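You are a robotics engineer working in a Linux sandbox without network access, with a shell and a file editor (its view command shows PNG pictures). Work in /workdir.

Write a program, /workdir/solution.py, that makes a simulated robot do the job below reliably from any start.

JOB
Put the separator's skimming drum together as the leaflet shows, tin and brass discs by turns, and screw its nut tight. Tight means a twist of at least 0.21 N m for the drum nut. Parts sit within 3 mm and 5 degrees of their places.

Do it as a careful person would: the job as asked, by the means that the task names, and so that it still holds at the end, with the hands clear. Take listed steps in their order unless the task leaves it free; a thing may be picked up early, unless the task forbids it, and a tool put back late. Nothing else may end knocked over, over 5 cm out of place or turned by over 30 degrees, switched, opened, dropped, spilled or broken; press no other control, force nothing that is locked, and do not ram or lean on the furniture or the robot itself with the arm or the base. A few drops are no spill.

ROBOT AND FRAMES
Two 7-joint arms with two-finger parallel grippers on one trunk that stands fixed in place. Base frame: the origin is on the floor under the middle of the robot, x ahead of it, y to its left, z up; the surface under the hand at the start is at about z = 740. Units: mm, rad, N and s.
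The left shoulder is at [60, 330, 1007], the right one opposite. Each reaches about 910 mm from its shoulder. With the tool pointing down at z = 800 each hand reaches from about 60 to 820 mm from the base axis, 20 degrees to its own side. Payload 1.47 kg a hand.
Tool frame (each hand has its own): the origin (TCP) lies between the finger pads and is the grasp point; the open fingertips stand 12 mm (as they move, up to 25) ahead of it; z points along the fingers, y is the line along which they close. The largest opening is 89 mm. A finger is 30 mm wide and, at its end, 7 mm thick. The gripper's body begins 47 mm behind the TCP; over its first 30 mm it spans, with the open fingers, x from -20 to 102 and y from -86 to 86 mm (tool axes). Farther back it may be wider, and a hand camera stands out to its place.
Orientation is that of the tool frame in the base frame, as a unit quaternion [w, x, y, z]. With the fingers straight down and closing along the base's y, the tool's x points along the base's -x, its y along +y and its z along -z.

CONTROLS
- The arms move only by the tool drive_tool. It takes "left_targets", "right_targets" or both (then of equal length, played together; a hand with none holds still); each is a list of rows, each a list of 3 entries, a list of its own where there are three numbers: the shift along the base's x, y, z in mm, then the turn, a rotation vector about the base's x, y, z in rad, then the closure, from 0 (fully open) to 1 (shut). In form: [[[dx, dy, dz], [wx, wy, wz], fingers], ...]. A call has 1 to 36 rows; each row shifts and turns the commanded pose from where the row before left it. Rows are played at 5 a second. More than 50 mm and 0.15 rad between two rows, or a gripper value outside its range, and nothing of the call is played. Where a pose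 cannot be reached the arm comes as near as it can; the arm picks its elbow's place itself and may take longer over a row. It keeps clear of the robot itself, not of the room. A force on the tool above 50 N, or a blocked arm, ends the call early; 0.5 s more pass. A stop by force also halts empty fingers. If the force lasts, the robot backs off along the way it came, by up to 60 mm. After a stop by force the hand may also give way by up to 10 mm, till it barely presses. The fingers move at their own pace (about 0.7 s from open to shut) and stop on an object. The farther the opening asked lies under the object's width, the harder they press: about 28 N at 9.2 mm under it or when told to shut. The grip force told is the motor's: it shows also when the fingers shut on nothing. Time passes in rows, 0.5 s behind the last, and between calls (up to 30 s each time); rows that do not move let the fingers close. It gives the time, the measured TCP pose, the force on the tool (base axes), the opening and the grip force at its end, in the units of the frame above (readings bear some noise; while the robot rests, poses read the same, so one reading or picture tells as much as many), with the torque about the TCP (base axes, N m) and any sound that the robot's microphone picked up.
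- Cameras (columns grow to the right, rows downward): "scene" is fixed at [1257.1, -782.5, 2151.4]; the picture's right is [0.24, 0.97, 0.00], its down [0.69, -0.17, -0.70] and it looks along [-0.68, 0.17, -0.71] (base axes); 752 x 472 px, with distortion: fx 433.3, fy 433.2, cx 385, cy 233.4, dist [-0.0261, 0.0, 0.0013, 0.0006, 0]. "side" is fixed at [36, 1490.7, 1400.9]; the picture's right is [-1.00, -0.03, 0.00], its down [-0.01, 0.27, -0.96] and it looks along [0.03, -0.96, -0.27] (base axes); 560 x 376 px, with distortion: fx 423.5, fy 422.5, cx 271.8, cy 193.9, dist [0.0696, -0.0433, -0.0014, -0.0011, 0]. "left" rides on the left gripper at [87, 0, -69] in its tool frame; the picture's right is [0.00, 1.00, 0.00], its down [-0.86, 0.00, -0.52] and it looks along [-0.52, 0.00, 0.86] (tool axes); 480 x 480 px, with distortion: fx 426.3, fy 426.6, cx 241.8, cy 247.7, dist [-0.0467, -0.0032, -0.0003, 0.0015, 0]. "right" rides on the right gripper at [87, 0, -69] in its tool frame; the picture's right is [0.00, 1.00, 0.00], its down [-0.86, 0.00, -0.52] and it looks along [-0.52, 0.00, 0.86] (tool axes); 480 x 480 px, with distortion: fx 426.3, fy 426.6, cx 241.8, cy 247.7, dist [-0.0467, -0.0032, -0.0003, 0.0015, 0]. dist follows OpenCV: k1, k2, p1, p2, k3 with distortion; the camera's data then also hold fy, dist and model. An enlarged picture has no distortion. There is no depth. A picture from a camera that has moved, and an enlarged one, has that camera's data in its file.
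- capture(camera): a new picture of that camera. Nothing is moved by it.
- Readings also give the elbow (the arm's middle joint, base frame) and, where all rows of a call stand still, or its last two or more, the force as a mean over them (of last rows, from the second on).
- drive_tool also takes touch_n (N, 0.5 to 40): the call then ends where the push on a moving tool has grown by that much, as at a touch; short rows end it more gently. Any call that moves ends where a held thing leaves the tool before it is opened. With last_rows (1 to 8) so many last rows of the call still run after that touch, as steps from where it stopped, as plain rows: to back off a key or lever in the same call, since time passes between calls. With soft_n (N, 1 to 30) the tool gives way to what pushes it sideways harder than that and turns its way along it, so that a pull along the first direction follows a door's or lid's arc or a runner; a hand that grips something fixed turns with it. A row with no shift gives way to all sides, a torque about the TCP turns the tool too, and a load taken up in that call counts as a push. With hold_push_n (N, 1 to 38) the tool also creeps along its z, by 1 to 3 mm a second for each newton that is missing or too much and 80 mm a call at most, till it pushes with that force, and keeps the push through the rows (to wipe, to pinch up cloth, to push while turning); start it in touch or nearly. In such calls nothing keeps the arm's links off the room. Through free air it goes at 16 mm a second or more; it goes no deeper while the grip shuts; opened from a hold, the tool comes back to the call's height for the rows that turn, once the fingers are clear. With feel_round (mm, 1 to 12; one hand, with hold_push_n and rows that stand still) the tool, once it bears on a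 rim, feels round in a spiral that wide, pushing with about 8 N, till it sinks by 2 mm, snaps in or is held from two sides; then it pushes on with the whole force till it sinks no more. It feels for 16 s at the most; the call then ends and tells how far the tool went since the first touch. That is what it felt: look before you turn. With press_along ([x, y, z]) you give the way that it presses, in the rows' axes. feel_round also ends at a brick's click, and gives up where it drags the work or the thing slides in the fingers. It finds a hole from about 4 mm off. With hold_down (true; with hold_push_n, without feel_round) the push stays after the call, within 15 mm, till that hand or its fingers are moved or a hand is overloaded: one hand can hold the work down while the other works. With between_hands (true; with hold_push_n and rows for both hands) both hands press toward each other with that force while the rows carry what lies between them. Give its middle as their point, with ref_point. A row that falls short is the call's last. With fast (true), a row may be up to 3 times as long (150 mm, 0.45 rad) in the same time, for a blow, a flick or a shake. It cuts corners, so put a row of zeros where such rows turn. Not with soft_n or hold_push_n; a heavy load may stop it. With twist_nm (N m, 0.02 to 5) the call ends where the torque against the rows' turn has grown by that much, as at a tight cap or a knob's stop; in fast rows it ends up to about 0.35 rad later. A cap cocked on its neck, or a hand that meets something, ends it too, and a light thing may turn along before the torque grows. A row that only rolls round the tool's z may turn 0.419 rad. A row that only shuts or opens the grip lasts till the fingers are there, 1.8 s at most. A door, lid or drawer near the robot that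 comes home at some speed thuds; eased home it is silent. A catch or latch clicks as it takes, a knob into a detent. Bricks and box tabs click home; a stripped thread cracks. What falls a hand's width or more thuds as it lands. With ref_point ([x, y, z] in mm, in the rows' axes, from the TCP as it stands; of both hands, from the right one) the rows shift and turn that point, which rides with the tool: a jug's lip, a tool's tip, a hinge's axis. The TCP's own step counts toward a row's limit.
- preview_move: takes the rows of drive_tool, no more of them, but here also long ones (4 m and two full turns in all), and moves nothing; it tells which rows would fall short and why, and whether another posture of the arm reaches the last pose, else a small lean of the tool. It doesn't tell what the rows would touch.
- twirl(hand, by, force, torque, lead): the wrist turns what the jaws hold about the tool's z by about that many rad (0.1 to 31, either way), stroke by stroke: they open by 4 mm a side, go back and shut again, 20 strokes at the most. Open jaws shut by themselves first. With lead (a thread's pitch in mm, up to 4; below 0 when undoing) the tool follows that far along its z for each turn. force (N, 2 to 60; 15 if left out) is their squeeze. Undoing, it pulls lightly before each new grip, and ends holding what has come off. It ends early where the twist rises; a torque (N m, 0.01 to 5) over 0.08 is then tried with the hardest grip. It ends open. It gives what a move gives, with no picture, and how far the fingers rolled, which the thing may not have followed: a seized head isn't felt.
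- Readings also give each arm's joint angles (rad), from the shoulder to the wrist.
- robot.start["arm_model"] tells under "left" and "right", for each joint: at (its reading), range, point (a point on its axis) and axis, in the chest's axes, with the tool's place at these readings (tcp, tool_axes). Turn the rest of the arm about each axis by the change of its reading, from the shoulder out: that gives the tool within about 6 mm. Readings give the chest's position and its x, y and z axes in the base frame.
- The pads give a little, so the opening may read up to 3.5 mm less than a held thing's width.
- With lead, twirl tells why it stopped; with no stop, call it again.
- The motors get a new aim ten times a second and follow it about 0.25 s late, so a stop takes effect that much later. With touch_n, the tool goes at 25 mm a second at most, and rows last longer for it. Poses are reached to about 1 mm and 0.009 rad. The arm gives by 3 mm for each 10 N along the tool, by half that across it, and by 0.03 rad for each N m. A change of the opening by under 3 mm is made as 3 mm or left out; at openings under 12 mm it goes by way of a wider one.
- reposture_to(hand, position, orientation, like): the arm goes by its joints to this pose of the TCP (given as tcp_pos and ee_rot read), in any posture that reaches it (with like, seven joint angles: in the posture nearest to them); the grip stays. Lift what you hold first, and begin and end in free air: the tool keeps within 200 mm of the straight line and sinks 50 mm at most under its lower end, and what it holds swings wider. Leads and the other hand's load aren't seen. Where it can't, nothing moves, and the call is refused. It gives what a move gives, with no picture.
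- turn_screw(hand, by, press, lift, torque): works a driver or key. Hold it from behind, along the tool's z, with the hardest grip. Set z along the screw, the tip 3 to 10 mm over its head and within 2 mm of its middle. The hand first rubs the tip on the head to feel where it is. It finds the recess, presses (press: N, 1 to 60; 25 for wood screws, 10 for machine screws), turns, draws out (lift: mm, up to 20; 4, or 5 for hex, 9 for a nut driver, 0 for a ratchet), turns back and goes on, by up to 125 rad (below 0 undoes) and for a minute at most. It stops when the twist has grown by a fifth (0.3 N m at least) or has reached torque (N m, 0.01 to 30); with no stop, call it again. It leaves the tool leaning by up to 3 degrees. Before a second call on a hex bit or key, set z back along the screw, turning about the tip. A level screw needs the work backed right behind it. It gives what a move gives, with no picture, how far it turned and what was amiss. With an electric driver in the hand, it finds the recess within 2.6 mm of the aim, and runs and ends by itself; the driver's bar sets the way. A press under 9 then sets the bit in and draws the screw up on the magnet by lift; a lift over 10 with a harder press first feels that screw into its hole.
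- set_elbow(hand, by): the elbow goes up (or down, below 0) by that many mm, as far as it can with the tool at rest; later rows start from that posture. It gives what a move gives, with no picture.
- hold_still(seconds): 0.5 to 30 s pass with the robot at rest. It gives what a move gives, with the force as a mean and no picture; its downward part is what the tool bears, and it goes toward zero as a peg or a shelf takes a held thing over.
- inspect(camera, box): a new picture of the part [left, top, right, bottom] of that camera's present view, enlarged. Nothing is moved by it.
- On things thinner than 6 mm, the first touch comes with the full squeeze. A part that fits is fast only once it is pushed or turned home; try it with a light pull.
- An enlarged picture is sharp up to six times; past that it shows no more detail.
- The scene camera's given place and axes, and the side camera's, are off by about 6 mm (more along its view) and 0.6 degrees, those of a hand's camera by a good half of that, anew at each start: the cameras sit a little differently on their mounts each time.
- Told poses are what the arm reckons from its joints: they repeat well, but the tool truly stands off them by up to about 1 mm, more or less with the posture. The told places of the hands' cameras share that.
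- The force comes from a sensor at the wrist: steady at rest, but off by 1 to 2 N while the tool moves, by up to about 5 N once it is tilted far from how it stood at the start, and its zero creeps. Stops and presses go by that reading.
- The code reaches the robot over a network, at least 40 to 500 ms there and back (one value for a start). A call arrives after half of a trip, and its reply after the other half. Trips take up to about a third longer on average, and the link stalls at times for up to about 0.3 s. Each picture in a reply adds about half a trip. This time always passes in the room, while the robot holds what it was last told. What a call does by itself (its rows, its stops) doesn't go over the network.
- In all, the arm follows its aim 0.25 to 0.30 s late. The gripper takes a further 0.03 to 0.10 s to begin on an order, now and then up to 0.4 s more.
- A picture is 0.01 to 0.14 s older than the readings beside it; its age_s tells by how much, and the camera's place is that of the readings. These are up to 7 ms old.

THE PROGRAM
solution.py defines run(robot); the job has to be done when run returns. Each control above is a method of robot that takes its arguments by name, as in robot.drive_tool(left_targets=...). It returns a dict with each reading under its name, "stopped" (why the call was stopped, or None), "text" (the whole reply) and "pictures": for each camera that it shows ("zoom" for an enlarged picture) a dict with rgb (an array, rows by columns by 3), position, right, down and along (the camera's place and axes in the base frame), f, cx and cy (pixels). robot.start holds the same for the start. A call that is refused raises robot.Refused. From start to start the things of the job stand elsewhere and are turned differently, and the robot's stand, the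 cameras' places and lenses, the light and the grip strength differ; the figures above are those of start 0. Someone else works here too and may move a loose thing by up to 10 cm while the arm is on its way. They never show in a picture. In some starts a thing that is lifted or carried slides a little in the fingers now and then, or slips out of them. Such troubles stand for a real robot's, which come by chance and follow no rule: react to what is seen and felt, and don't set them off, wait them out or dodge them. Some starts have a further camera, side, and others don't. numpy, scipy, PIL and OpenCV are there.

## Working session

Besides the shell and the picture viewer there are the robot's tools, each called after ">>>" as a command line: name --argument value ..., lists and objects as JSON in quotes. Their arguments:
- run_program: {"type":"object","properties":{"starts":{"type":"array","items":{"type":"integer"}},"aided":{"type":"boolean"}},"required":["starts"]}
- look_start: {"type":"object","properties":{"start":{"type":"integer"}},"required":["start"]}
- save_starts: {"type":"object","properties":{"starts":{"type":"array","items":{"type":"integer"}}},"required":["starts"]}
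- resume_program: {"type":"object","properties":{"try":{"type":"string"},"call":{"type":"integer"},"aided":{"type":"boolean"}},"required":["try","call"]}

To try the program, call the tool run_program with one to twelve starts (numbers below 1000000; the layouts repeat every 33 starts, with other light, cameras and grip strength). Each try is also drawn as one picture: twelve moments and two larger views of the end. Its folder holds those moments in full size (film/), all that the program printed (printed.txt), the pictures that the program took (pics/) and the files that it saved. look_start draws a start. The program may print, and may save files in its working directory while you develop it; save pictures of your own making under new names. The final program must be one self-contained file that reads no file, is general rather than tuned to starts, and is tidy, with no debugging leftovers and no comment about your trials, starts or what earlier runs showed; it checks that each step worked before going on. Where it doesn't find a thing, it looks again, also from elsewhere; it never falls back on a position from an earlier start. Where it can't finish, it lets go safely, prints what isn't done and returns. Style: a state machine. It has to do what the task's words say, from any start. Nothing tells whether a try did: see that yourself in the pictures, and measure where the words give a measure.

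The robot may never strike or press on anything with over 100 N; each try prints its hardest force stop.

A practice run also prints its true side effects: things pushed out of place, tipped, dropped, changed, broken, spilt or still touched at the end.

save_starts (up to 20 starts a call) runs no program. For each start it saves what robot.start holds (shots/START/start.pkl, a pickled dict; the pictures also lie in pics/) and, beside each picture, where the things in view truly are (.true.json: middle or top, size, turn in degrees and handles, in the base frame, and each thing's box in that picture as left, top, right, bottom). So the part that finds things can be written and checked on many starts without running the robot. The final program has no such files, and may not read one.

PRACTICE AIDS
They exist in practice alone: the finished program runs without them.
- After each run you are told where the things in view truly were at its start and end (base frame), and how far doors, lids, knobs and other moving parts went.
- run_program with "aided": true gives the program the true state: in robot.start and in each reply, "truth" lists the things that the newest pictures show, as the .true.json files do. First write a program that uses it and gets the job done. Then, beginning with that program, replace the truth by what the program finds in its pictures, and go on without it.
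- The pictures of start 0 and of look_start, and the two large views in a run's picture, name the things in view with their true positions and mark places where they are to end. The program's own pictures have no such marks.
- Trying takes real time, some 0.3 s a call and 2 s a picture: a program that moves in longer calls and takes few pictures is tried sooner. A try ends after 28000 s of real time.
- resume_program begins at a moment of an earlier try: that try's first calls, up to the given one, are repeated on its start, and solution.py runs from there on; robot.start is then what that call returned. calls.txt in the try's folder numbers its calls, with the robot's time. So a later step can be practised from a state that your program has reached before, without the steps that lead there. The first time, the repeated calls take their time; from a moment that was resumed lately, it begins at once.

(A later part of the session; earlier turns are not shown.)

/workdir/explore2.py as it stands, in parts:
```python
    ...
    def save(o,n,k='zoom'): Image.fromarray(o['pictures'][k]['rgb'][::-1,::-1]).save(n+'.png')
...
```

>>> run_program --starts '[112,113,114,115,116,117,118,119,120,121,122,123]'

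```text
start 112: the program ran to its end; ended at 546 s after 277 calls; force stops 0; side effects: none; picture: runs/045_start112/film.png
truly, at the start (base frame, mm): sealing ring middle [730.0, 180.0, 762.0], turned -90.0 degrees; tin disc middle [555.0, 175.0, 775.0], turned -90.0 degrees; brass disc middle [555.0, -55.0, 775.0], turned -90.0 degrees; tin disc middle [555.0, 265.0, 775.0], turned -90.0 degrees; brass disc middle [555.0, -145.0, 775.0], turned -90.0 degrees; tin disc middle [640.0, 175.0, 775.0], turned -90.0 degrees; brass disc middle [640.0, -55.0, 775.0], turned -90.0 degrees; tin disc middle [640.0, 265.0, 775.0], turned -90.0 degrees; dividing disc middle [640.0, -145.0, 779.0], turned -90.0 degrees; drum hood middle [745.0, -115.0, 781.0], turned -177.0 degrees; drum nut middle [763.0, 59.0, 758.0], turned 72.0 degrees; drum foot middle [600.0, 60.0, 800.0], turned -90.0 degrees; drying board middle [640.0, 60.0, 763.0], turned -90.0 degrees
truly, at the end (base frame, mm): sealing ring middle [600.0, 60.0, 774.0], turned -90.0 degrees; tin disc middle [601.0, 60.0, 794.0], turned -92.0 degrees; brass disc middle [601.0, 60.0, 798.0], turned -92.0 degrees; tin disc middle [601.0, 60.0, 810.0], turned -92.0 degrees; brass disc middle [601.0, 60.0, 806.0], turned -92.0 degrees; tin disc middle [600.0, 59.0, 786.0], turned -91.0 degrees; brass disc middle [601.0, 60.0, 790.0], turned -91.0 degrees; tin disc middle [601.0, 60.0, 802.0], turned -92.0 degrees; dividing disc middle [600.0, 60.0, 818.0], turned -91.0 degrees; drum hood middle [599.0, 60.0, 805.0], turned -178.0 degrees; drum nut middle [600.0, 60.0, 841.0], turned 40.0 degrees; drum foot middle [600.0, 60.0, 800.0], turned -91.0 degrees; drying board middle [640.0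, 60.0, 763.0], turned -90.0 degrees

start 113: the program ran to its end; ended at 238 s after 129 calls; force stops 0; side effects: none; picture: runs/045_start113/film.png
truly, at the start (base frame, mm): sealing ring middle [730.0, 80.0, 762.0], turned -90.0 degrees; tin disc middle [555.0, 75.0, 775.0], turned -90.0 degrees; brass disc middle [555.0, -155.0, 775.0], turned -90.0 degrees; tin disc middle [555.0, 165.0, 775.0], turned -90.0 degrees; brass disc middle [555.0, -245.0, 775.0], turned -90.0 degrees; tin disc middle [640.0, 75.0, 775.0], turned -90.0 degrees; brass disc middle [640.0, -155.0, 775.0], turned -90.0 degrees; tin disc middle [640.0, 165.0, 775.0], turned -90.0 degrees; dividing disc middle [640.0, -245.0, 779.0], turned -90.0 degrees; drum hood middle [757.0, -183.0, 781.0], turned 92.0 degrees; drum nut middle [768.0, -61.0, 758.0], turned -43.0 degrees; drum foot middle [600.0, -40.0, 800.0], turned -90.0 degrees; drying board middle [640.0, -40.0, 763.0], turned -90.0 degrees
truly, at the end (base frame, mm): sealing ring middle [623.0, -23.0, 779.0], turned -90.0 degrees; tin disc middle [555.0, 75.0, 775.0], turned -90.0 degrees; brass disc middle [555.0, -155.0, 775.0], turned -90.0 degrees; tin disc middle [555.0, 165.0, 775.0], turned -90.0 degrees; brass disc middle [555.0, -245.0, 775.0], turned -90.0 degrees; tin disc middle [640.0, 75.0, 775.0], turned -90.0 degrees; brass disc middle [640.0, -155.0, 775.0], turned -90.0 degrees; tin disc middle [640.0, 165.0, 775.0], turned -90.0 degrees; dividing disc middle [640.0, -245.0, 779.0], turned -90.0 degrees; drum hood middle [757.0, -183.0, 781.0], turned 92.0 degrees; drum nut middle [768.0, -61.0, 758.0], turned -43.0 degrees; work kitchen light switch middle [901.0, 460.0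, 1100.0], turned to 14.0 degrees (shut 0.0, open 14.0); drum foot middle [600.0, -40.0, 800.0], turned -90.0 degrees; shoe brush drawer middle [709.0, 705.0, 739.0], slid to 0.0 (shut 0.0, open 192.0); drying board middle [640.0, -40.0, 763.0], turned -90.0 degrees
truly, parts that move: work kitchen light switch turns from 0 (shut) to 14 (open) degrees: 14 at the start, 14 to 14 on the way, 14 at the end; shoe brush drawer slides from 0 (shut) to 192 (open) mm: 0 at the start, 0 to 0 on the way, 0 at the end
Not done: sealing ring, tin disc, brass disc, tin disc, brass disc, tin disc, brass disc, tin disc, dividing disc, drum hood, drum nut and tightening the nut

start 114: the program ran to its end; ended at 613 s after 286 calls; force stops 0; side effects: none; picture: runs/045_start114/film.png
truly, at the start (base frame, mm): sealing ring middle [730.0, 130.0, 762.0], turned -90.0 degrees; tin disc middle [555.0, 125.0, 775.0], turned -90.0 degrees; brass disc middle [555.0, -105.0, 775.0], turned -90.0 degrees; tin disc middle [555.0, 215.0, 775.0], turned -90.0 degrees; brass disc middle [555.0, -195.0, 775.0], turned -90.0 degrees; tin disc middle [640.0, 125.0, 775.0], turned -90.0 degrees; brass disc middle [640.0, -105.0, 775.0], turned -90.0 degrees; tin disc middle [640.0, 215.0, 775.0], turned -90.0 degrees; dividing disc middle [640.0, -195.0, 779.0], turned -90.0 degrees; drum hood middle [730.0, -110.0, 781.0], turned -90.0 degrees; drum nut middle [725.0, 10.0, 758.0], turned -90.0 degrees; drum foot middle [600.0, 10.0, 800.0], turned -90.0 degrees
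truly, at the end (base frame, mm): sealing ring middle [600.0, 10.0, 774.0], turned -90.0 degrees; tin disc middle [600.0, 10.0, 794.0], turned -89.0 degrees; brass disc middle [600.0, 9.0, 798.0], turned -90.0 degrees; tin disc middle [600.0, 9.0, 810.0], turned -89.0 degrees; brass disc middle [600.0, 9.0, 806.0], turned -89.0 degrees; brass disc middle [600.0, 10.0, 790.0], turned -87.0 degrees; tin disc middle [600.0, 9.0, 802.0], turned -89.0 degrees; dividing disc middle [600.0, 9.0, 818.0], turned -89.0 degrees; drum hood middle [600.0, 10.0, 805.0], turned -89.0 degrees; drum nut middle [600.0, 10.0, 841.0], turned -140.0 degrees
truly, parts that move: brown mailer left front ear turns from 90 (shut) to 0 (open) degrees: -0 at the start, -0 to -0 on the way, -0 at the end; brown mailer back wall turns from 90 (shut) to 0 (open) degrees: 0 at the start, 0 to 0 on the way, 0 at the end; brown mailer front wall turns from 90 (shut) to 0 (open) degrees: 0 at the start, 0 to 0 on the way, 0 at the end; brown mailer lid turns from 90 (shut) to 0 (open) degrees: 0 at the start, 0 to 0 on the way, 0 at the end

start 115: the program ran to its end; ended at 618 s after 274 calls; force stops 0; side effects: none; picture: runs/045_start115/film.png
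truly, at the start (base frame, mm): sealing ring middle [730.0, 130.0, 762.0], turned -90.0 degrees; tin disc middle [555.0, 125.0, 775.0], turned -90.0 degrees; brass disc middle [555.0, -105.0, 775.0], turned -90.0 degrees; tin disc middle [555.0, 215.0, 775.0], turned -90.0 degrees; brass disc middle [555.0, -195.0, 775.0], turned -90.0 degrees; tin disc middle [640.0, 125.0, 775.0], turned -90.0 degrees; brass disc middle [640.0, -105.0, 775.0], turned -90.0 degrees; tin disc middle [640.0, 215.0, 775.0], turned -90.0 degrees; dividing disc middle [640.0, -195.0, 779.0], turned -90.0 degrees; drum hood middle [727.0, -195.0, 781.0], turned 108.0 degrees; drum nut middle [754.0, 14.0, 758.0], turned -170.0 degrees; drum foot middle [600.0, 10.0, 800.0], turned -90.0 degrees; drying board middle [640.0, 10.0, 763.0], turned -90.0 degrees
truly, at the end (base frame, mm): sealing ring middle [599.0, 10.0, 774.0], turned -93.0 degrees; tin disc middle [599.0, 10.0, 794.0], turned -91.0 degrees; brass disc middle [600.0, 10.0, 798.0], turned -89.0 degrees; tin disc middle [600.0, 10.0, 810.0], turned -90.0 degrees; brass disc middle [599.0, 10.0, 806.0], turned -90.0 degrees; tin disc middle [600.0, 10.0, 786.0], turned -90.0 degrees; brass disc middle [599.0, 10.0, 790.0], turned -90.0 degrees; tin disc middle [599.0, 10.0, 802.0], turned -90.0 degrees; dividing disc middle [600.0, 10.0, 818.0], turned -90.0 degrees; drum hood middle [599.0, 10.0, 805.0], turned 108.0 degrees; drum nut middle [600.0, 10.0, 841.0], turned 153.0 degrees; work kitchen light switch middle [901.0, 510.0, 1100.0], turned to 14.0 degrees (shut 0.0, open 14.0)
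truly, parts that move: work kitchen light switch turns from 0 (shut) to 14 (open) degrees: 14 at the start, 14 to 14 on the way, 14 at the end

start 116: the program ran to its end; ended at 590 s after 279 calls; force stops 0; side effects: none; picture: runs/045_start116/film.png
truly, at the start (base frame, mm): tin disc middle [555.0, 175.0, 775.0], turned -90.0 degrees; brass disc middle [555.0, -55.0, 775.0], turned -90.0 degrees; tin disc middle [555.0, 265.0, 775.0], turned -90.0 degrees; brass disc middle [555.0, -145.0, 775.0], turned -90.0 degrees; tin disc middle [640.0, 175.0, 775.0], turned -90.0 degrees; brass disc middle [640.0, -55.0, 775.0], turned -90.0 degrees; tin disc middle [640.0, 265.0, 775.0], turned -90.0 degrees; dividing disc middle [640.0, -145.0, 779.0], turned -90.0 degrees; drum hood middle [730.0, -60.0, 781.0], turned -90.0 degrees; drum nut middle [751.0, 80.0, 758.0], turned 0.0 degrees; key dish middle [765.0, 790.0, 856.0], turned -77.0 degrees; shoe brush middle [712.0, 808.0, 752.0], turned -90.0 degrees; shoe brush drawer middle [709.0, 805.0, 739.0], slid to 0.0 (shut 0.0, open 192.0); drum foot middle [600.0, 60.0, 800.0], turned -90.0 degrees
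truly, at the end (base frame, mm): sealing ring middle [600.0, 60.0, 774.0], turned -91.0 degrees; dividing disc middle [600.0, 61.0, 818.0], turned -90.0 degrees; drum hood middle [600.0, 59.0, 805.0], turned -90.0 degrees; drum nut middle [600.0, 60.0, 841.0], turned -34.0 degrees; work kitchen light switch middle [901.0, 560.0, 1100.0], turned to 14.0 degrees (shut 0.0, open 14.0); drum foot middle [600.0, 60.0, 800.0], turned -90.0 degrees; drying board middle [640.0, 60.0, 763.0], turned -90.0 degrees
truly, parts that move: shoe brush drawer slides from 0 (shut) to 192 (open) mm: 0 at the start, 0 to 0 on the way, 0 at the end; brown mailer left front ear turns from 90 (shut) to 0 (open) degrees: -0 at the start, -0 to -0 on the way, -0 at the end; brown mailer back wall turns from 90 (shut) to 0 (open) degrees: 0 at the start, 0 to 0 on the way, 0 at the end; brown mailer front wall turns from 90 (shut) to 0 (open) degrees: 0 at the start, 0 to 0 on the way, 0 at the end; brown mailer lid turns from 90 (shut) to 0 (open) degrees: 0 at the start, 0 to 0 on the way, 0 at the end; work kitchen light switch turns from 0 (shut) to 14 (open) degrees: 14 at the start, 14 to 14 on the way, 14 at the end

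start 117: the program ran to its end; ended at 595 s after 288 calls; force stops 0; side effects: none; picture: runs/045_start117/film.png
truly, at the start (base frame, mm): sealing ring middle [730.0, 130.0, 762.0], turned -90.0 degrees; tin disc middle [555.0, 125.0, 775.0], turned -90.0 degrees; brass disc middle [555.0, -105.0, 775.0], turned -90.0 degrees; tin disc middle [555.0, 215.0, 775.0], turned -90.0 degrees; brass disc middle [555.0, -195.0, 775.0], turned -90.0 degrees; tin disc middle [640.0, 125.0, 775.0], turned -90.0 degrees; brass disc middle [640.0, -105.0, 775.0], turned -90.0 degrees; tin disc middle [640.0, 215.0, 775.0], turned -90.0 degrees; dividing disc middle [640.0, -195.0, 779.0], turned -90.0 degrees; drum hood middle [730.0, -149.0, 781.0], turned -70.0 degrees; drum nut middle [770.0, 41.0, 758.0], turned 42.0 degrees; drum foot middle [600.0, 10.0, 800.0], turned -90.0 degrees; drying board middle [640.0, 10.0, 763.0], turned -90.0 degrees
truly, at the end (base frame, mm): sealing ring middle [600.0, 11.0, 774.0], turned -92.0 degrees; dividing disc middle [600.0, 10.0, 818.0], turned -91.0 degrees; drum hood middle [601.0, 10.0, 805.0], turned -69.0 degrees; drum nut middle [600.0, 10.0, 841.0], turned 6.0 degrees; hall light switch middle [901.0, 605.0, 1100.0], turned to 14.0 degrees (shut 0.0, open 14.0); key dish middle [765.0, 740.0, 856.0], turned -77.0 degrees
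truly, parts that move: hall light switch turns from 0 (shut) to 14 (open) degrees: 14 at the start, 14 to 14 on the way, 14 at the end; brown mailer left lid wing turns from 90 (shut) to 0 (open) degrees: 0 at the start, 0 to 0 on the way, 0 at the end; brown mailer back wall turns from 90 (shut) to 0 (open) degrees: 0 at the start, 0 to 0 on the way, 0 at the end; brown mailer right outer wall turns from 90 (shut) to 0 (open) degrees: 0 at the start, 0 to 0 on the way, 0 at the end; brown mailer lid turns from 90 (shut) to 0 (open) degrees: 0 at the start, 0 to 0 on the way, 0 at the end

start 118: the program ran to its end; ended at 597 s after 275 calls; force stops 0; side effects: none; picture: runs/045_start118/film.png
truly, at the start (base frame, mm): sealing ring middle [730.0, 130.0, 762.0], turned -90.0 degrees; tin disc middle [555.0, 125.0, 775.0], turned -90.0 degrees; brass disc middle [555.0, -105.0, 775.0], turned -90.0 degrees; tin disc middle [555.0, 215.0, 775.0], turned -90.0 degrees; brass disc middle [555.0, -195.0, 775.0], turned -90.0 degrees; tin disc middle [640.0, 125.0, 775.0], turned -90.0 degrees; brass disc middle [640.0, -105.0, 775.0], turned -90.0 degrees; tin disc middle [640.0, 215.0, 775.0], turned -90.0 degrees; dividing disc middle [640.0, -195.0, 779.0], turned -90.0 degrees; drum hood middle [746.0, -184.0, 781.0], turned -80.0 degrees; drum nut middle [759.0, 44.0, 758.0], turned -24.0 degrees; drum foot middle [600.0, 10.0, 800.0], turned -90.0 degrees; drying board middle [640.0, 10.0, 763.0], turned -90.0 degrees
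truly, at the end (base frame, mm): sealing ring middle [600.0, 9.0, 774.0], turned -95.0 degrees; tin disc middle [599.0, 9.0, 794.0], turned -89.0 degrees; brass disc middle [600.0, 10.0, 798.0], turned -88.0 degrees; tin disc middle [599.0, 10.0, 810.0], turned -89.0 degrees; brass disc middle [599.0, 10.0, 806.0], turned -89.0 degrees; tin disc middle [600.0, 10.0, 786.0], turned -89.0 degrees; brass disc middle [600.0, 10.0, 790.0], turned -89.0 degrees; tin disc middle [600.0, 10.0, 802.0], turned -89.0 degrees; dividing disc middle [600.0, 10.0, 818.0], turned -88.0 degrees; drum hood middle [600.0, 9.0, 805.0], turned -78.0 degrees; drum nut middle [600.0, 10.0, 841.0], turned -53.0 degrees

start 119: the program ran to its end; ended at 557 s after 275 calls; force stops 0; side effects: none; picture: runs/045_start119/film.png
truly, at the start (base frame, mm): sealing ring middle [730.0, 180.0, 762.0], turned -90.0 degrees; tin disc middle [555.0, 175.0, 775.0], turned -90.0 degrees; brass disc middle [555.0, -55.0, 775.0], turned -90.0 degrees; tin disc middle [555.0, 265.0, 775.0], turned -90.0 degrees; brass disc middle [555.0, -145.0, 775.0], turned -90.0 degrees; tin disc middle [640.0, 175.0, 775.0], turned -90.0 degrees; brass disc middle [640.0, -55.0, 775.0], turned -90.0 degrees; tin disc middle [640.0, 265.0, 775.0], turned -90.0 degrees; dividing disc middle [640.0, -145.0, 779.0], turned -90.0 degrees; drum hood middle [738.0, -99.0, 781.0], turned -171.0 degrees; drum nut middle [725.0, 60.0, 758.0], turned -90.0 degrees; drum foot middle [600.0, 60.0, 800.0], turned -90.0 degrees
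truly, at the end (base frame, mm): sealing ring middle [601.0, 60.0, 774.0], turned -90.0 degrees; tin disc middle [601.0, 60.0, 794.0], turned -87.0 degrees; brass disc middle [600.0, 60.0, 798.0], turned -88.0 degrees; tin disc middle [601.0, 60.0, 810.0], turned -85.0 degrees; brass disc middle [600.0, 60.0, 806.0], turned -87.0 degrees; tin disc middle [600.0, 60.0, 786.0], turned -87.0 degrees; brass disc middle [600.0, 61.0, 790.0], turned -87.0 degrees; tin disc middle [601.0, 60.0, 802.0], turned -87.0 degrees; dividing disc middle [601.0, 60.0, 818.0], turned -86.0 degrees; drum hood middle [601.0, 60.0, 805.0], turned -169.0 degrees; drum nut middle [600.0, 60.0, 841.0], turned -122.0 degrees; work kitchen light switch middle [901.0, 560.0, 1100.0], turned to 14.0 degrees (shut 0.0, open 14.0); drum foot middle [600.0, 60.0, 800.0], turned -87.0 degrees; drying board middle [640.0, 60.0, 763.0], turned -90.0 degrees; hall light switch middle [901.0, 655.0, 1100.0], turned to 14.0 degrees (shut 0.0, open 14.0)
truly, parts that move: work kitchen light switch turns from 0 (shut) to 14 (open) degrees: 14 at the start, 14 to 14 on the way, 14 at the end; hall light switch turns from 0 (shut) to 14 (open) degrees: 14 at the start, 14 to 14 on the way, 14 at the end; brown mailer right back ear turns from 90 (shut) to 0 (open) degrees: 0 at the start, 0 to 0 on the way, 0 at the end; brown mailer right outer wall turns from 90 (shut) to 0 (open) degrees: 0 at the start, 0 to 0 on the way, 0 at the end; brown mailer right front ear turns from 90 (shut) to 0 (open) degrees: -0 at the start, -0 to -0 on the way, -0 at the end; brown mailer right lid wing turns from 90 (shut) to 0 (open) degrees: 0 at the start, 0 to 0 on the way, 0 at the end

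start 120: the program ran to its end; ended at 581 s after 286 calls; force stops 0; side effects: none; picture: runs/045_start120/film.png
truly, at the start (base frame, mm): sealing ring middle [730.0, 180.0, 762.0], turned -90.0 degrees; tin disc middle [555.0, 175.0, 775.0], turned -90.0 degrees; brass disc middle [555.0, -55.0, 775.0], turned -90.0 degrees; tin disc middle [555.0, 265.0, 775.0], turned -90.0 degrees; brass disc middle [555.0, -145.0, 775.0], turned -90.0 degrees; tin disc middle [640.0, 175.0, 775.0], turned -90.0 degrees; brass disc middle [640.0, -55.0, 775.0], turned -90.0 degrees; tin disc middle [640.0, 265.0, 775.0], turned -90.0 degrees; dividing disc middle [640.0, -145.0, 779.0], turned -90.0 degrees; drum hood middle [730.0, -60.0, 781.0], turned -90.0 degrees; drum nut middle [767.0, 114.0, 758.0], turned -53.0 degrees; key dish middle [765.0, 790.0, 856.0], turned -77.0 degrees; shoe brush middle [712.0, 808.0, 752.0], turned -90.0 degrees; shoe brush drawer middle [709.0, 805.0, 739.0], slid to 0.0 (shut 0.0, open 192.0); drum foot middle [600.0, 60.0, 800.0], turned -90.0 degrees
truly, at the end (base frame, mm): sealing ring middle [600.0, 60.0, 774.0], turned -99.0 degrees; tin disc middle [600.0, 60.0, 794.0], turned -91.0 degrees; brass disc middle [601.0, 60.0, 798.0], turned -90.0 degrees; tin disc middle [601.0, 60.0, 810.0], turned -90.0 degrees; brass disc middle [600.0, 60.0, 806.0], turned -91.0 degrees; tin disc middle [600.0, 60.0, 786.0], turned -91.0 degrees; brass disc middle [600.0, 60.0, 790.0], turned -91.0 degrees; tin disc middle [601.0, 60.0, 802.0], turned -90.0 degrees; dividing disc middle [600.0, 60.0, 818.0], turned -90.0 degrees; drum hood middle [601.0, 60.0, 805.0], turned -91.0 degrees; drum nut middle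 [600.0, 60.0, 841.0], turned -84.0 degrees; work kitchen light switch middle [901.0, 560.0, 1100.0], turned to 14.0 degrees (shut 0.0, open 14.0); drum foot middle [600.0, 60.0, 800.0], turned -90.0 degrees; drying board middle [640.0, 60.0, 763.0], turned -90.0 degrees
truly, parts that move: shoe brush drawer slides from 0 (shut) to 192 (open) mm: 0 at the start, 0 to 0 on the way, 0 at the end; work kitchen light switch turns from 0 (shut) to 14 (open) degrees: 14 at the start, 14 to 14 on the way, 14 at the end

start 121: the program ran to its end; ended at 605 s after 275 calls; force stops 0; side effects: none; picture: runs/045_start121/film.png
truly, at the start (base frame, mm): sealing ring middle [730.0, 130.0, 762.0], turned -90.0 degrees; tin disc middle [555.0, 125.0, 775.0], turned -90.0 degrees; brass disc middle [555.0, -105.0, 775.0], turned -90.0 degrees; tin disc middle [555.0, 215.0, 775.0], turned -90.0 degrees; brass disc middle [555.0, -195.0, 775.0], turned -90.0 degrees; tin disc middle [640.0, 125.0, 775.0], turned -90.0 degrees; brass disc middle [640.0, -105.0, 775.0], turned -90.0 degrees; tin disc middle [640.0, 215.0, 775.0], turned -90.0 degrees; dividing disc middle [640.0, -195.0, 779.0], turned -90.0 degrees; drum hood middle [749.0, -144.0, 781.0], turned 110.0 degrees; drum nut middle [725.0, 10.0, 758.0], turned -90.0 degrees; drum foot middle [600.0, 10.0, 800.0], turned -90.0 degrees
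truly, at the end (base frame, mm): sealing ring middle [600.0, 9.0, 774.0], turned -103.0 degrees; tin disc middle [600.0, 9.0, 794.0], turned -89.0 degrees; brass disc middle [600.0, 9.0, 798.0], turned -89.0 degrees; brass disc middle [600.0, 10.0, 806.0], turned -88.0 degrees; brass disc middle [600.0, 9.0, 790.0], turned -89.0 degrees; tin disc middle [601.0, 10.0, 802.0], turned -90.0 degrees; dividing disc middle [600.0, 10.0, 818.0], turned -88.0 degrees; drum hood middle [600.0, 10.0, 805.0], turned 110.0 degrees; drum nut middle [600.0, 10.0, 841.0], turned -125.0 degrees
truly, parts that move: brown mailer left inner wall turns from 90 (shut) to 0 (open) degrees: 0 at the start, 0 to 0 on the way, 0 at the end; brown mailer left front ear turns from 90 (shut) to 0 (open) degrees: -0 at the start, -0 to -0 on the way, -0 at the end; brown mailer front wall turns from 90 (shut) to 0 (open) degrees: 0 at the start, 0 to 0 on the way, 0 at the end; brown mailer back wall turns from 90 (shut) to 0 (open) degrees: 0 at the start, 0 to 0 on the way, 0 at the end; brown mailer lid turns from 90 (shut) to 0 (open) degrees: 0 at the start, 0 to 0 on the way, 0 at the end

start 122: the program ran to its end; ended at 538 s after 273 calls; force stops 0; side effects: none; picture: runs/045_start122/film.png
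truly, at the start (base frame, mm): sealing ring middle [730.0, 130.0, 762.0], turned -90.0 degrees; tin disc middle [555.0, 125.0, 775.0], turned -90.0 degrees; brass disc middle [555.0, -105.0, 775.0], turned -90.0 degrees; tin disc middle [555.0, 215.0, 775.0], turned -90.0 degrees; brass disc middle [555.0, -195.0, 775.0], turned -90.0 degrees; tin disc middle [640.0, 125.0, 775.0], turned -90.0 degrees; brass disc middle [640.0, -105.0, 775.0], turned -90.0 degrees; tin disc middle [640.0, 215.0, 775.0], turned -90.0 degrees; dividing disc middle [640.0, -195.0, 779.0], turned -90.0 degrees; drum hood middle [757.0, -94.0, 781.0], turned 61.0 degrees; drum nut middle [725.0, 10.0, 758.0], turned -90.0 degrees; drum foot middle [600.0, 10.0, 800.0], turned -90.0 degrees; drying board middle [640.0, 10.0, 763.0], turned -90.0 degrees
truly, at the end (base frame, mm): sealing ring middle [600.0, 10.0, 774.0], turned -92.0 degrees; tin disc middle [600.0, 9.0, 794.0], turned -90.0 degrees; brass disc middle [600.0, 9.0, 798.0], turned -90.0 degrees; tin disc middle [600.0, 10.0, 810.0], turned -92.0 degrees; brass disc middle [600.0, 9.0, 806.0], turned -90.0 degrees; tin disc middle [600.0, 10.0, 786.0], turned -91.0 degrees; brass disc middle [600.0, 10.0, 790.0], turned -90.0 degrees; tin disc middle [600.0, 9.0, 802.0], turned -91.0 degrees; dividing disc middle [600.0, 9.0, 818.0], turned -89.0 degrees; drum hood middle [600.0, 10.0, 805.0], turned 60.0 degrees; drum nut middle [600.0, 10.0, 841.0], turned -115.0 degrees; drum foot middle [600.0, 10.0, 800.0], turned -90.0 degrees

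start 123: the program ran to its end; ended at 664 s after 363 calls; force stops 0; side effects: none; picture: runs/045_start123/film.png
truly, at the start (base frame, mm): sealing ring middle [730.0, 180.0, 762.0], turned -90.0 degrees; tin disc middle [555.0, 175.0, 775.0], turned -90.0 degrees; brass disc middle [555.0, -55.0, 775.0], turned -90.0 degrees; tin disc middle [555.0, 265.0, 775.0], turned -90.0 degrees; brass disc middle [555.0, -145.0, 775.0], turned -90.0 degrees; tin disc middle [640.0, 175.0, 775.0], turned -90.0 degrees; brass disc middle [640.0, -55.0, 775.0], turned -90.0 degrees; tin disc middle [640.0, 265.0, 775.0], turned -90.0 degrees; dividing disc middle [640.0, -145.0, 779.0], turned -90.0 degrees; drum hood middle [757.0, -157.0, 781.0], turned 118.0 degrees; drum nut middle [745.0, 83.0, 758.0], turned 89.0 degrees; drum foot middle [600.0, 60.0, 800.0], turned -90.0 degrees; drying board middle [640.0, 60.0, 763.0], turned -90.0 degrees
truly, at the end (base frame, mm): sealing ring middle [601.0, 60.0, 774.0], turned -88.0 degrees; brass disc middle [600.0, 60.0, 806.0], turned -88.0 degrees; dividing disc middle [600.0, 60.0, 818.0], turned -90.0 degrees; drum hood middle [600.0, 59.0, 805.0], turned 119.0 degrees; drum nut middle [600.0, 60.0, 841.0], turned 55.0 degrees; work kitchen light switch middle [901.0, 560.0, 1100.0], turned to 14.0 degrees (shut 0.0, open 14.0); drum foot middle [600.0, 60.0, 800.0], turned -90.0 degrees; drying board middle [640.0, 60.0, 763.0], turned -90.0 degrees
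truly, parts that move: work kitchen light switch turns from 0 (shut) to 14 (open) degrees: 14 at the start, 14 to 14 on the way, 14 at the end; brown mailer back wall turns from 90 (shut) to 0 (open) degrees: 0 at the start, 0 to 0 on the way, 0 at the end; brown mailer front wall turns from 90 (shut) to 0 (open) degrees: 0 at the start, 0 to 0 on the way, 0 at the end; brown mailer lid turns from 90 (shut) to 0 (open) degrees: 0 at the start, 0 to 0 on the way, 0 at the end
```

```bash
cd /workdir && ls runs/045_start113 runs/045_start113/pics | head -70 && sed -n '38,129p' runs/045_start113/calls.txt | cut -c1-170
```

```text
runs/045_start113:
calls.txt
film
film.png
pics
printed.txt
solution.py

runs/045_start113/pics:
000_left.json
000_left.png
000_right.json
000_right.png
000_scene.json
000_scene.png
000_side.json
000_side.png
005_left.json
005_left.png
008_left.json
008_left.png
010_left.json
010_left.png
013_left.json
013_left.png
015_left.json
015_left.png
023_right.json
023_right.png
026_right.json
026_right.png
028_right.json
028_right.png
031_right.json
031_right.png
038_right.json
038_right.png
042_left.json
042_left.png
046_left.json
046_left.png
048_left.json
048_left.png
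060_left.json
060_left.png
063_left.json
063_left.png
066_left.json
066_left.png
070_right.json
070_right.png
072_right.json
072_right.png
075_right.json
075_right.png
077_right.json
077_right.png
080_right.json
080_right.png
082_right.json
082_right.png
085_right.json
085_right.png
087_right.json
087_right.png
089_right.json
089_right.png
092_right.json
092_right.png
094_right.json
38 77.3 s drive_tool
39 78.4 s drive_tool
40 80.3 s drive_tool
41 82.1 s drive_tool
42 83.2 s drive_tool
43 84.7 s drive_tool
44 86.7 s drive_tool
45 88.3 s drive_tool
46 89.8 s drive_tool
47 90.0 s capture
48 93.1 s drive_tool
49 93.3 s capture
50 98.2 s drive_tool
51 98.4 s capture
52 101.8 s drive_tool
53 104.7 s drive_tool
54 104.9 s capture
55 106.8 s drive_tool
56 107.0 s capture
57 112.7 s drive_tool
58 112.9 s capture
59 116.6 s drive_tool
60 116.8 s capture
61 118.7 s drive_tool
62 118.8 s capture
63 122.7 s drive_tool
64 122.8 s capture
65 126.7 s drive_tool
66 126.8 s capture
67 128.7 s drive_tool
68 128.9 s capture
69 133.0 s drive_tool
70 133.2 s capture
71 136.9 s drive_tool
72 137.1 s capture
73 139.0 s drive_tool
74 139.2 s capture
75 143.3 s drive_tool
76 143.5 s capture
77 147.4 s drive_tool
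78 147.6 s capture
79 149.4 s drive_tool
80 149.6 s capture
81 153.7 s drive_tool
82 153.9 s capture
83 157.8 s drive_tool
84 158.0 s capture
85 159.9 s drive_tool
86 160.1 s capture
87 164.2 s drive_tool
88 164.4 s capture
89 168.3 s drive_tool
90 168.5 s capture
91 170.3 s drive_tool
92 170.5 s capture
93 174.7 s drive_tool
94 174.9 s capture
95 178.7 s drive_tool
96 178.9 s capture
97 180.7 s drive_tool
98 180.9 s capture
99 185.1 s drive_tool
100 185.2 s capture
101 189.1 s drive_tool
102 189.3 s capture
103 191.2 s drive_tool
104 191.4 s capture
105 195.5 s drive_tool
106 195.7 s capture
107 199.6 s drive_tool
108 199.8 s capture
109 201.7 s drive_tool
110 201.9 s capture
111 205.8 s drive_tool
112 205.9 s capture
113 209.6 s drive_tool
114 209.8 s capture
115 211.8 s drive_tool
116 212.0 s capture
117 215.8 s drive_tool
118 216.0 s capture
119 219.7 s drive_tool
120 219.9 s capture
121 221.8 s drive_tool
122 222.0 s capture
123 225.9 s drive_tool
124 226.1 s capture
125 230.0 s drive_tool
126 230.2 s capture
127 232.0 s drive_tool
128 232.2 s capture
129 237.6 s drive_tool
```

View /workdir/runs/045_start113/film.png

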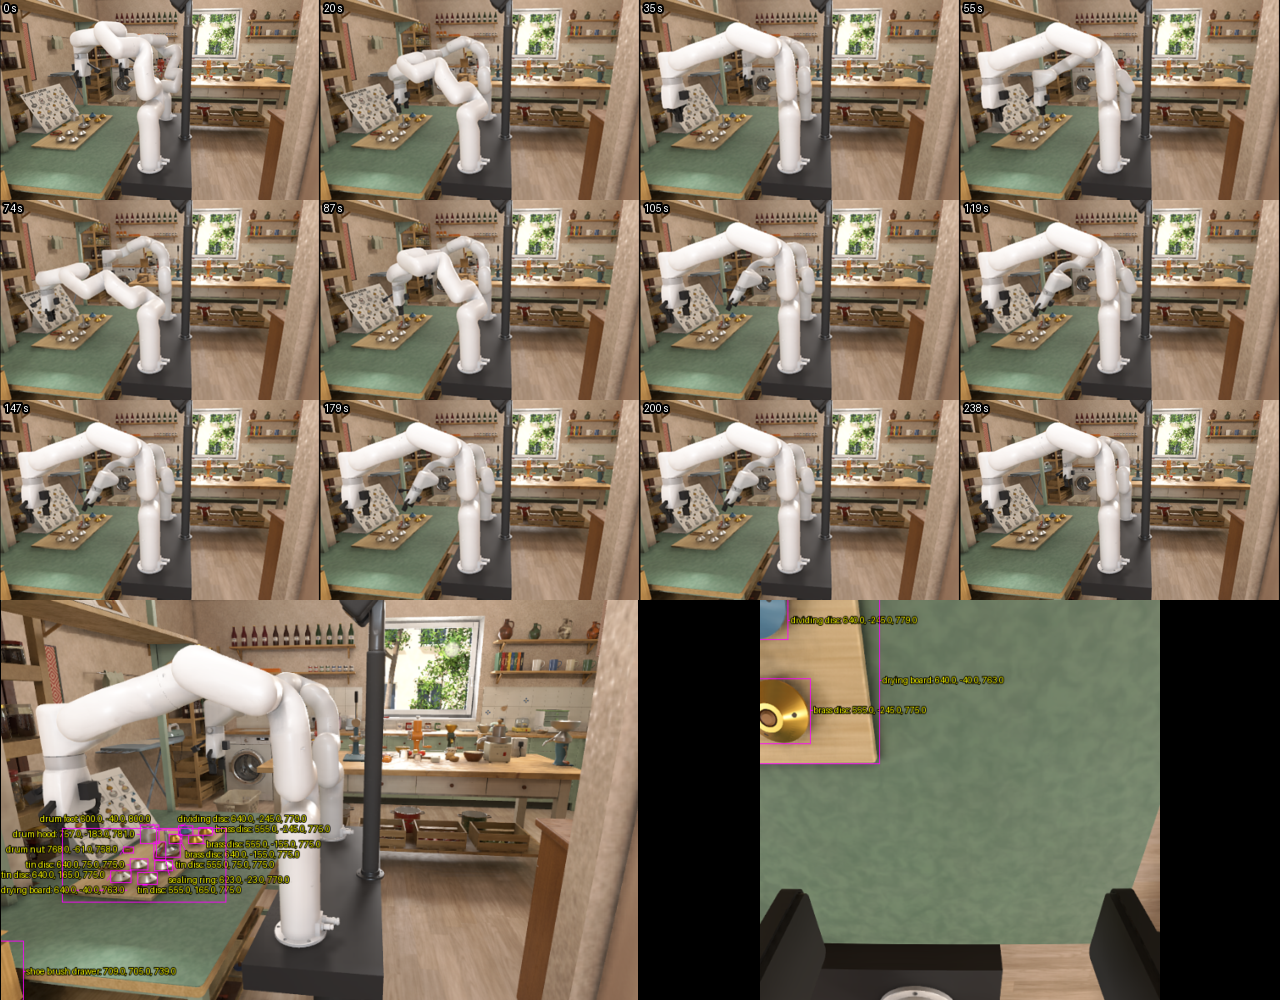

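```bash
cd /workdir && cat mont.py; ls runs/045_start113/pics/*.png | sed -n '15,32p'; python3 - <<'P'
from PIL import Image, ImageDraw
import glob
fs=sorted(glob.glob('runs/045_start113/pics/*.png'))
fs=[f for f in fs if 'scene' not in f and 'side' not in f][13:25]
W=Image.new('RGB',(4*400,3*400))
for i,f in enumerate(fs):
    im=Image.open(f).convert('RGB').resize((400,400)); ImageDraw.Draw(im).text((3,3),f.split('/')[-1],fill='red'); W.paste(im,(i%4*400,i//4*400))
W.save('view/m.png')
P
sed -n '28,47p' runs/045_start113/calls.txt; cat runs/045_start113/printed.txt | head
```

```text
import cv2, numpy as np, sys
out=sys.argv[1]; n=int(sys.argv[2]); fs=sys.argv[3:]
ims=[]
for f in fs:
    im=cv2.imread(f)
    s=480/max(im.shape[:2]); im=cv2.resize(im,None,fx=s,fy=s,interpolation=cv2.INTER_AREA)
    c=np.zeros((480,480,3),np.uint8); c[:im.shape[0],:im.shape[1]]=im[:480,:480]
    cv2.putText(c,f.split('/')[-1][:-4],(4,16),0,0.5,(0,255,255),1); ims.append(c)
while len(ims)%n: ims.append(np.zeros_like(ims[0]))
cv2.imwrite(out,np.vstack([np.hstack(ims[i:i+n]) for i in range(0,len(ims),n)]))
runs/045_start113/pics/042_left.png
runs/045_start113/pics/046_left.png
runs/045_start113/pics/048_left.png
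runs/045_start113/pics/060_left.png
runs/045_start113/pics/063_left.png
runs/045_start113/pics/066_left.png
runs/045_start113/pics/070_right.png
runs/045_start113/pics/072_right.png
runs/045_start113/pics/075_right.png
runs/045_start113/pics/077_right.png
runs/045_start113/pics/080_right.png
runs/045_start113/pics/082_right.png
runs/045_start113/pics/085_right.png
runs/045_start113/pics/087_right.png
runs/045_start113/pics/089_right.png
runs/045_start113/pics/092_right.png
runs/045_start113/pics/094_right.png
runs/045_start113/pics/096_right.png
28 60.5 s drive_tool
29 60.6 s capture
30 64.1 s drive_tool
31 67.6 s drive_tool
32 67.8 s capture
33 71.8 s drive_tool
34 73.9 s drive_tool
35 74.1 s capture
36 76.0 s drive_tool
37 76.2 s capture
38 77.3 s drive_tool
39 78.4 s drive_tool
40 80.3 s drive_tool
41 82.1 s drive_tool
42 83.2 s drive_tool
43 84.7 s drive_tool
44 86.7 s drive_tool
45 88.3 s drive_tool
46 89.8 s drive_tool
47 90.0 s capture
Not done: sealing ring, tin disc, brass disc, tin disc, brass disc, tin disc, brass disc, tin disc, dividing disc, drum hood, drum nut and tightening the nut
```

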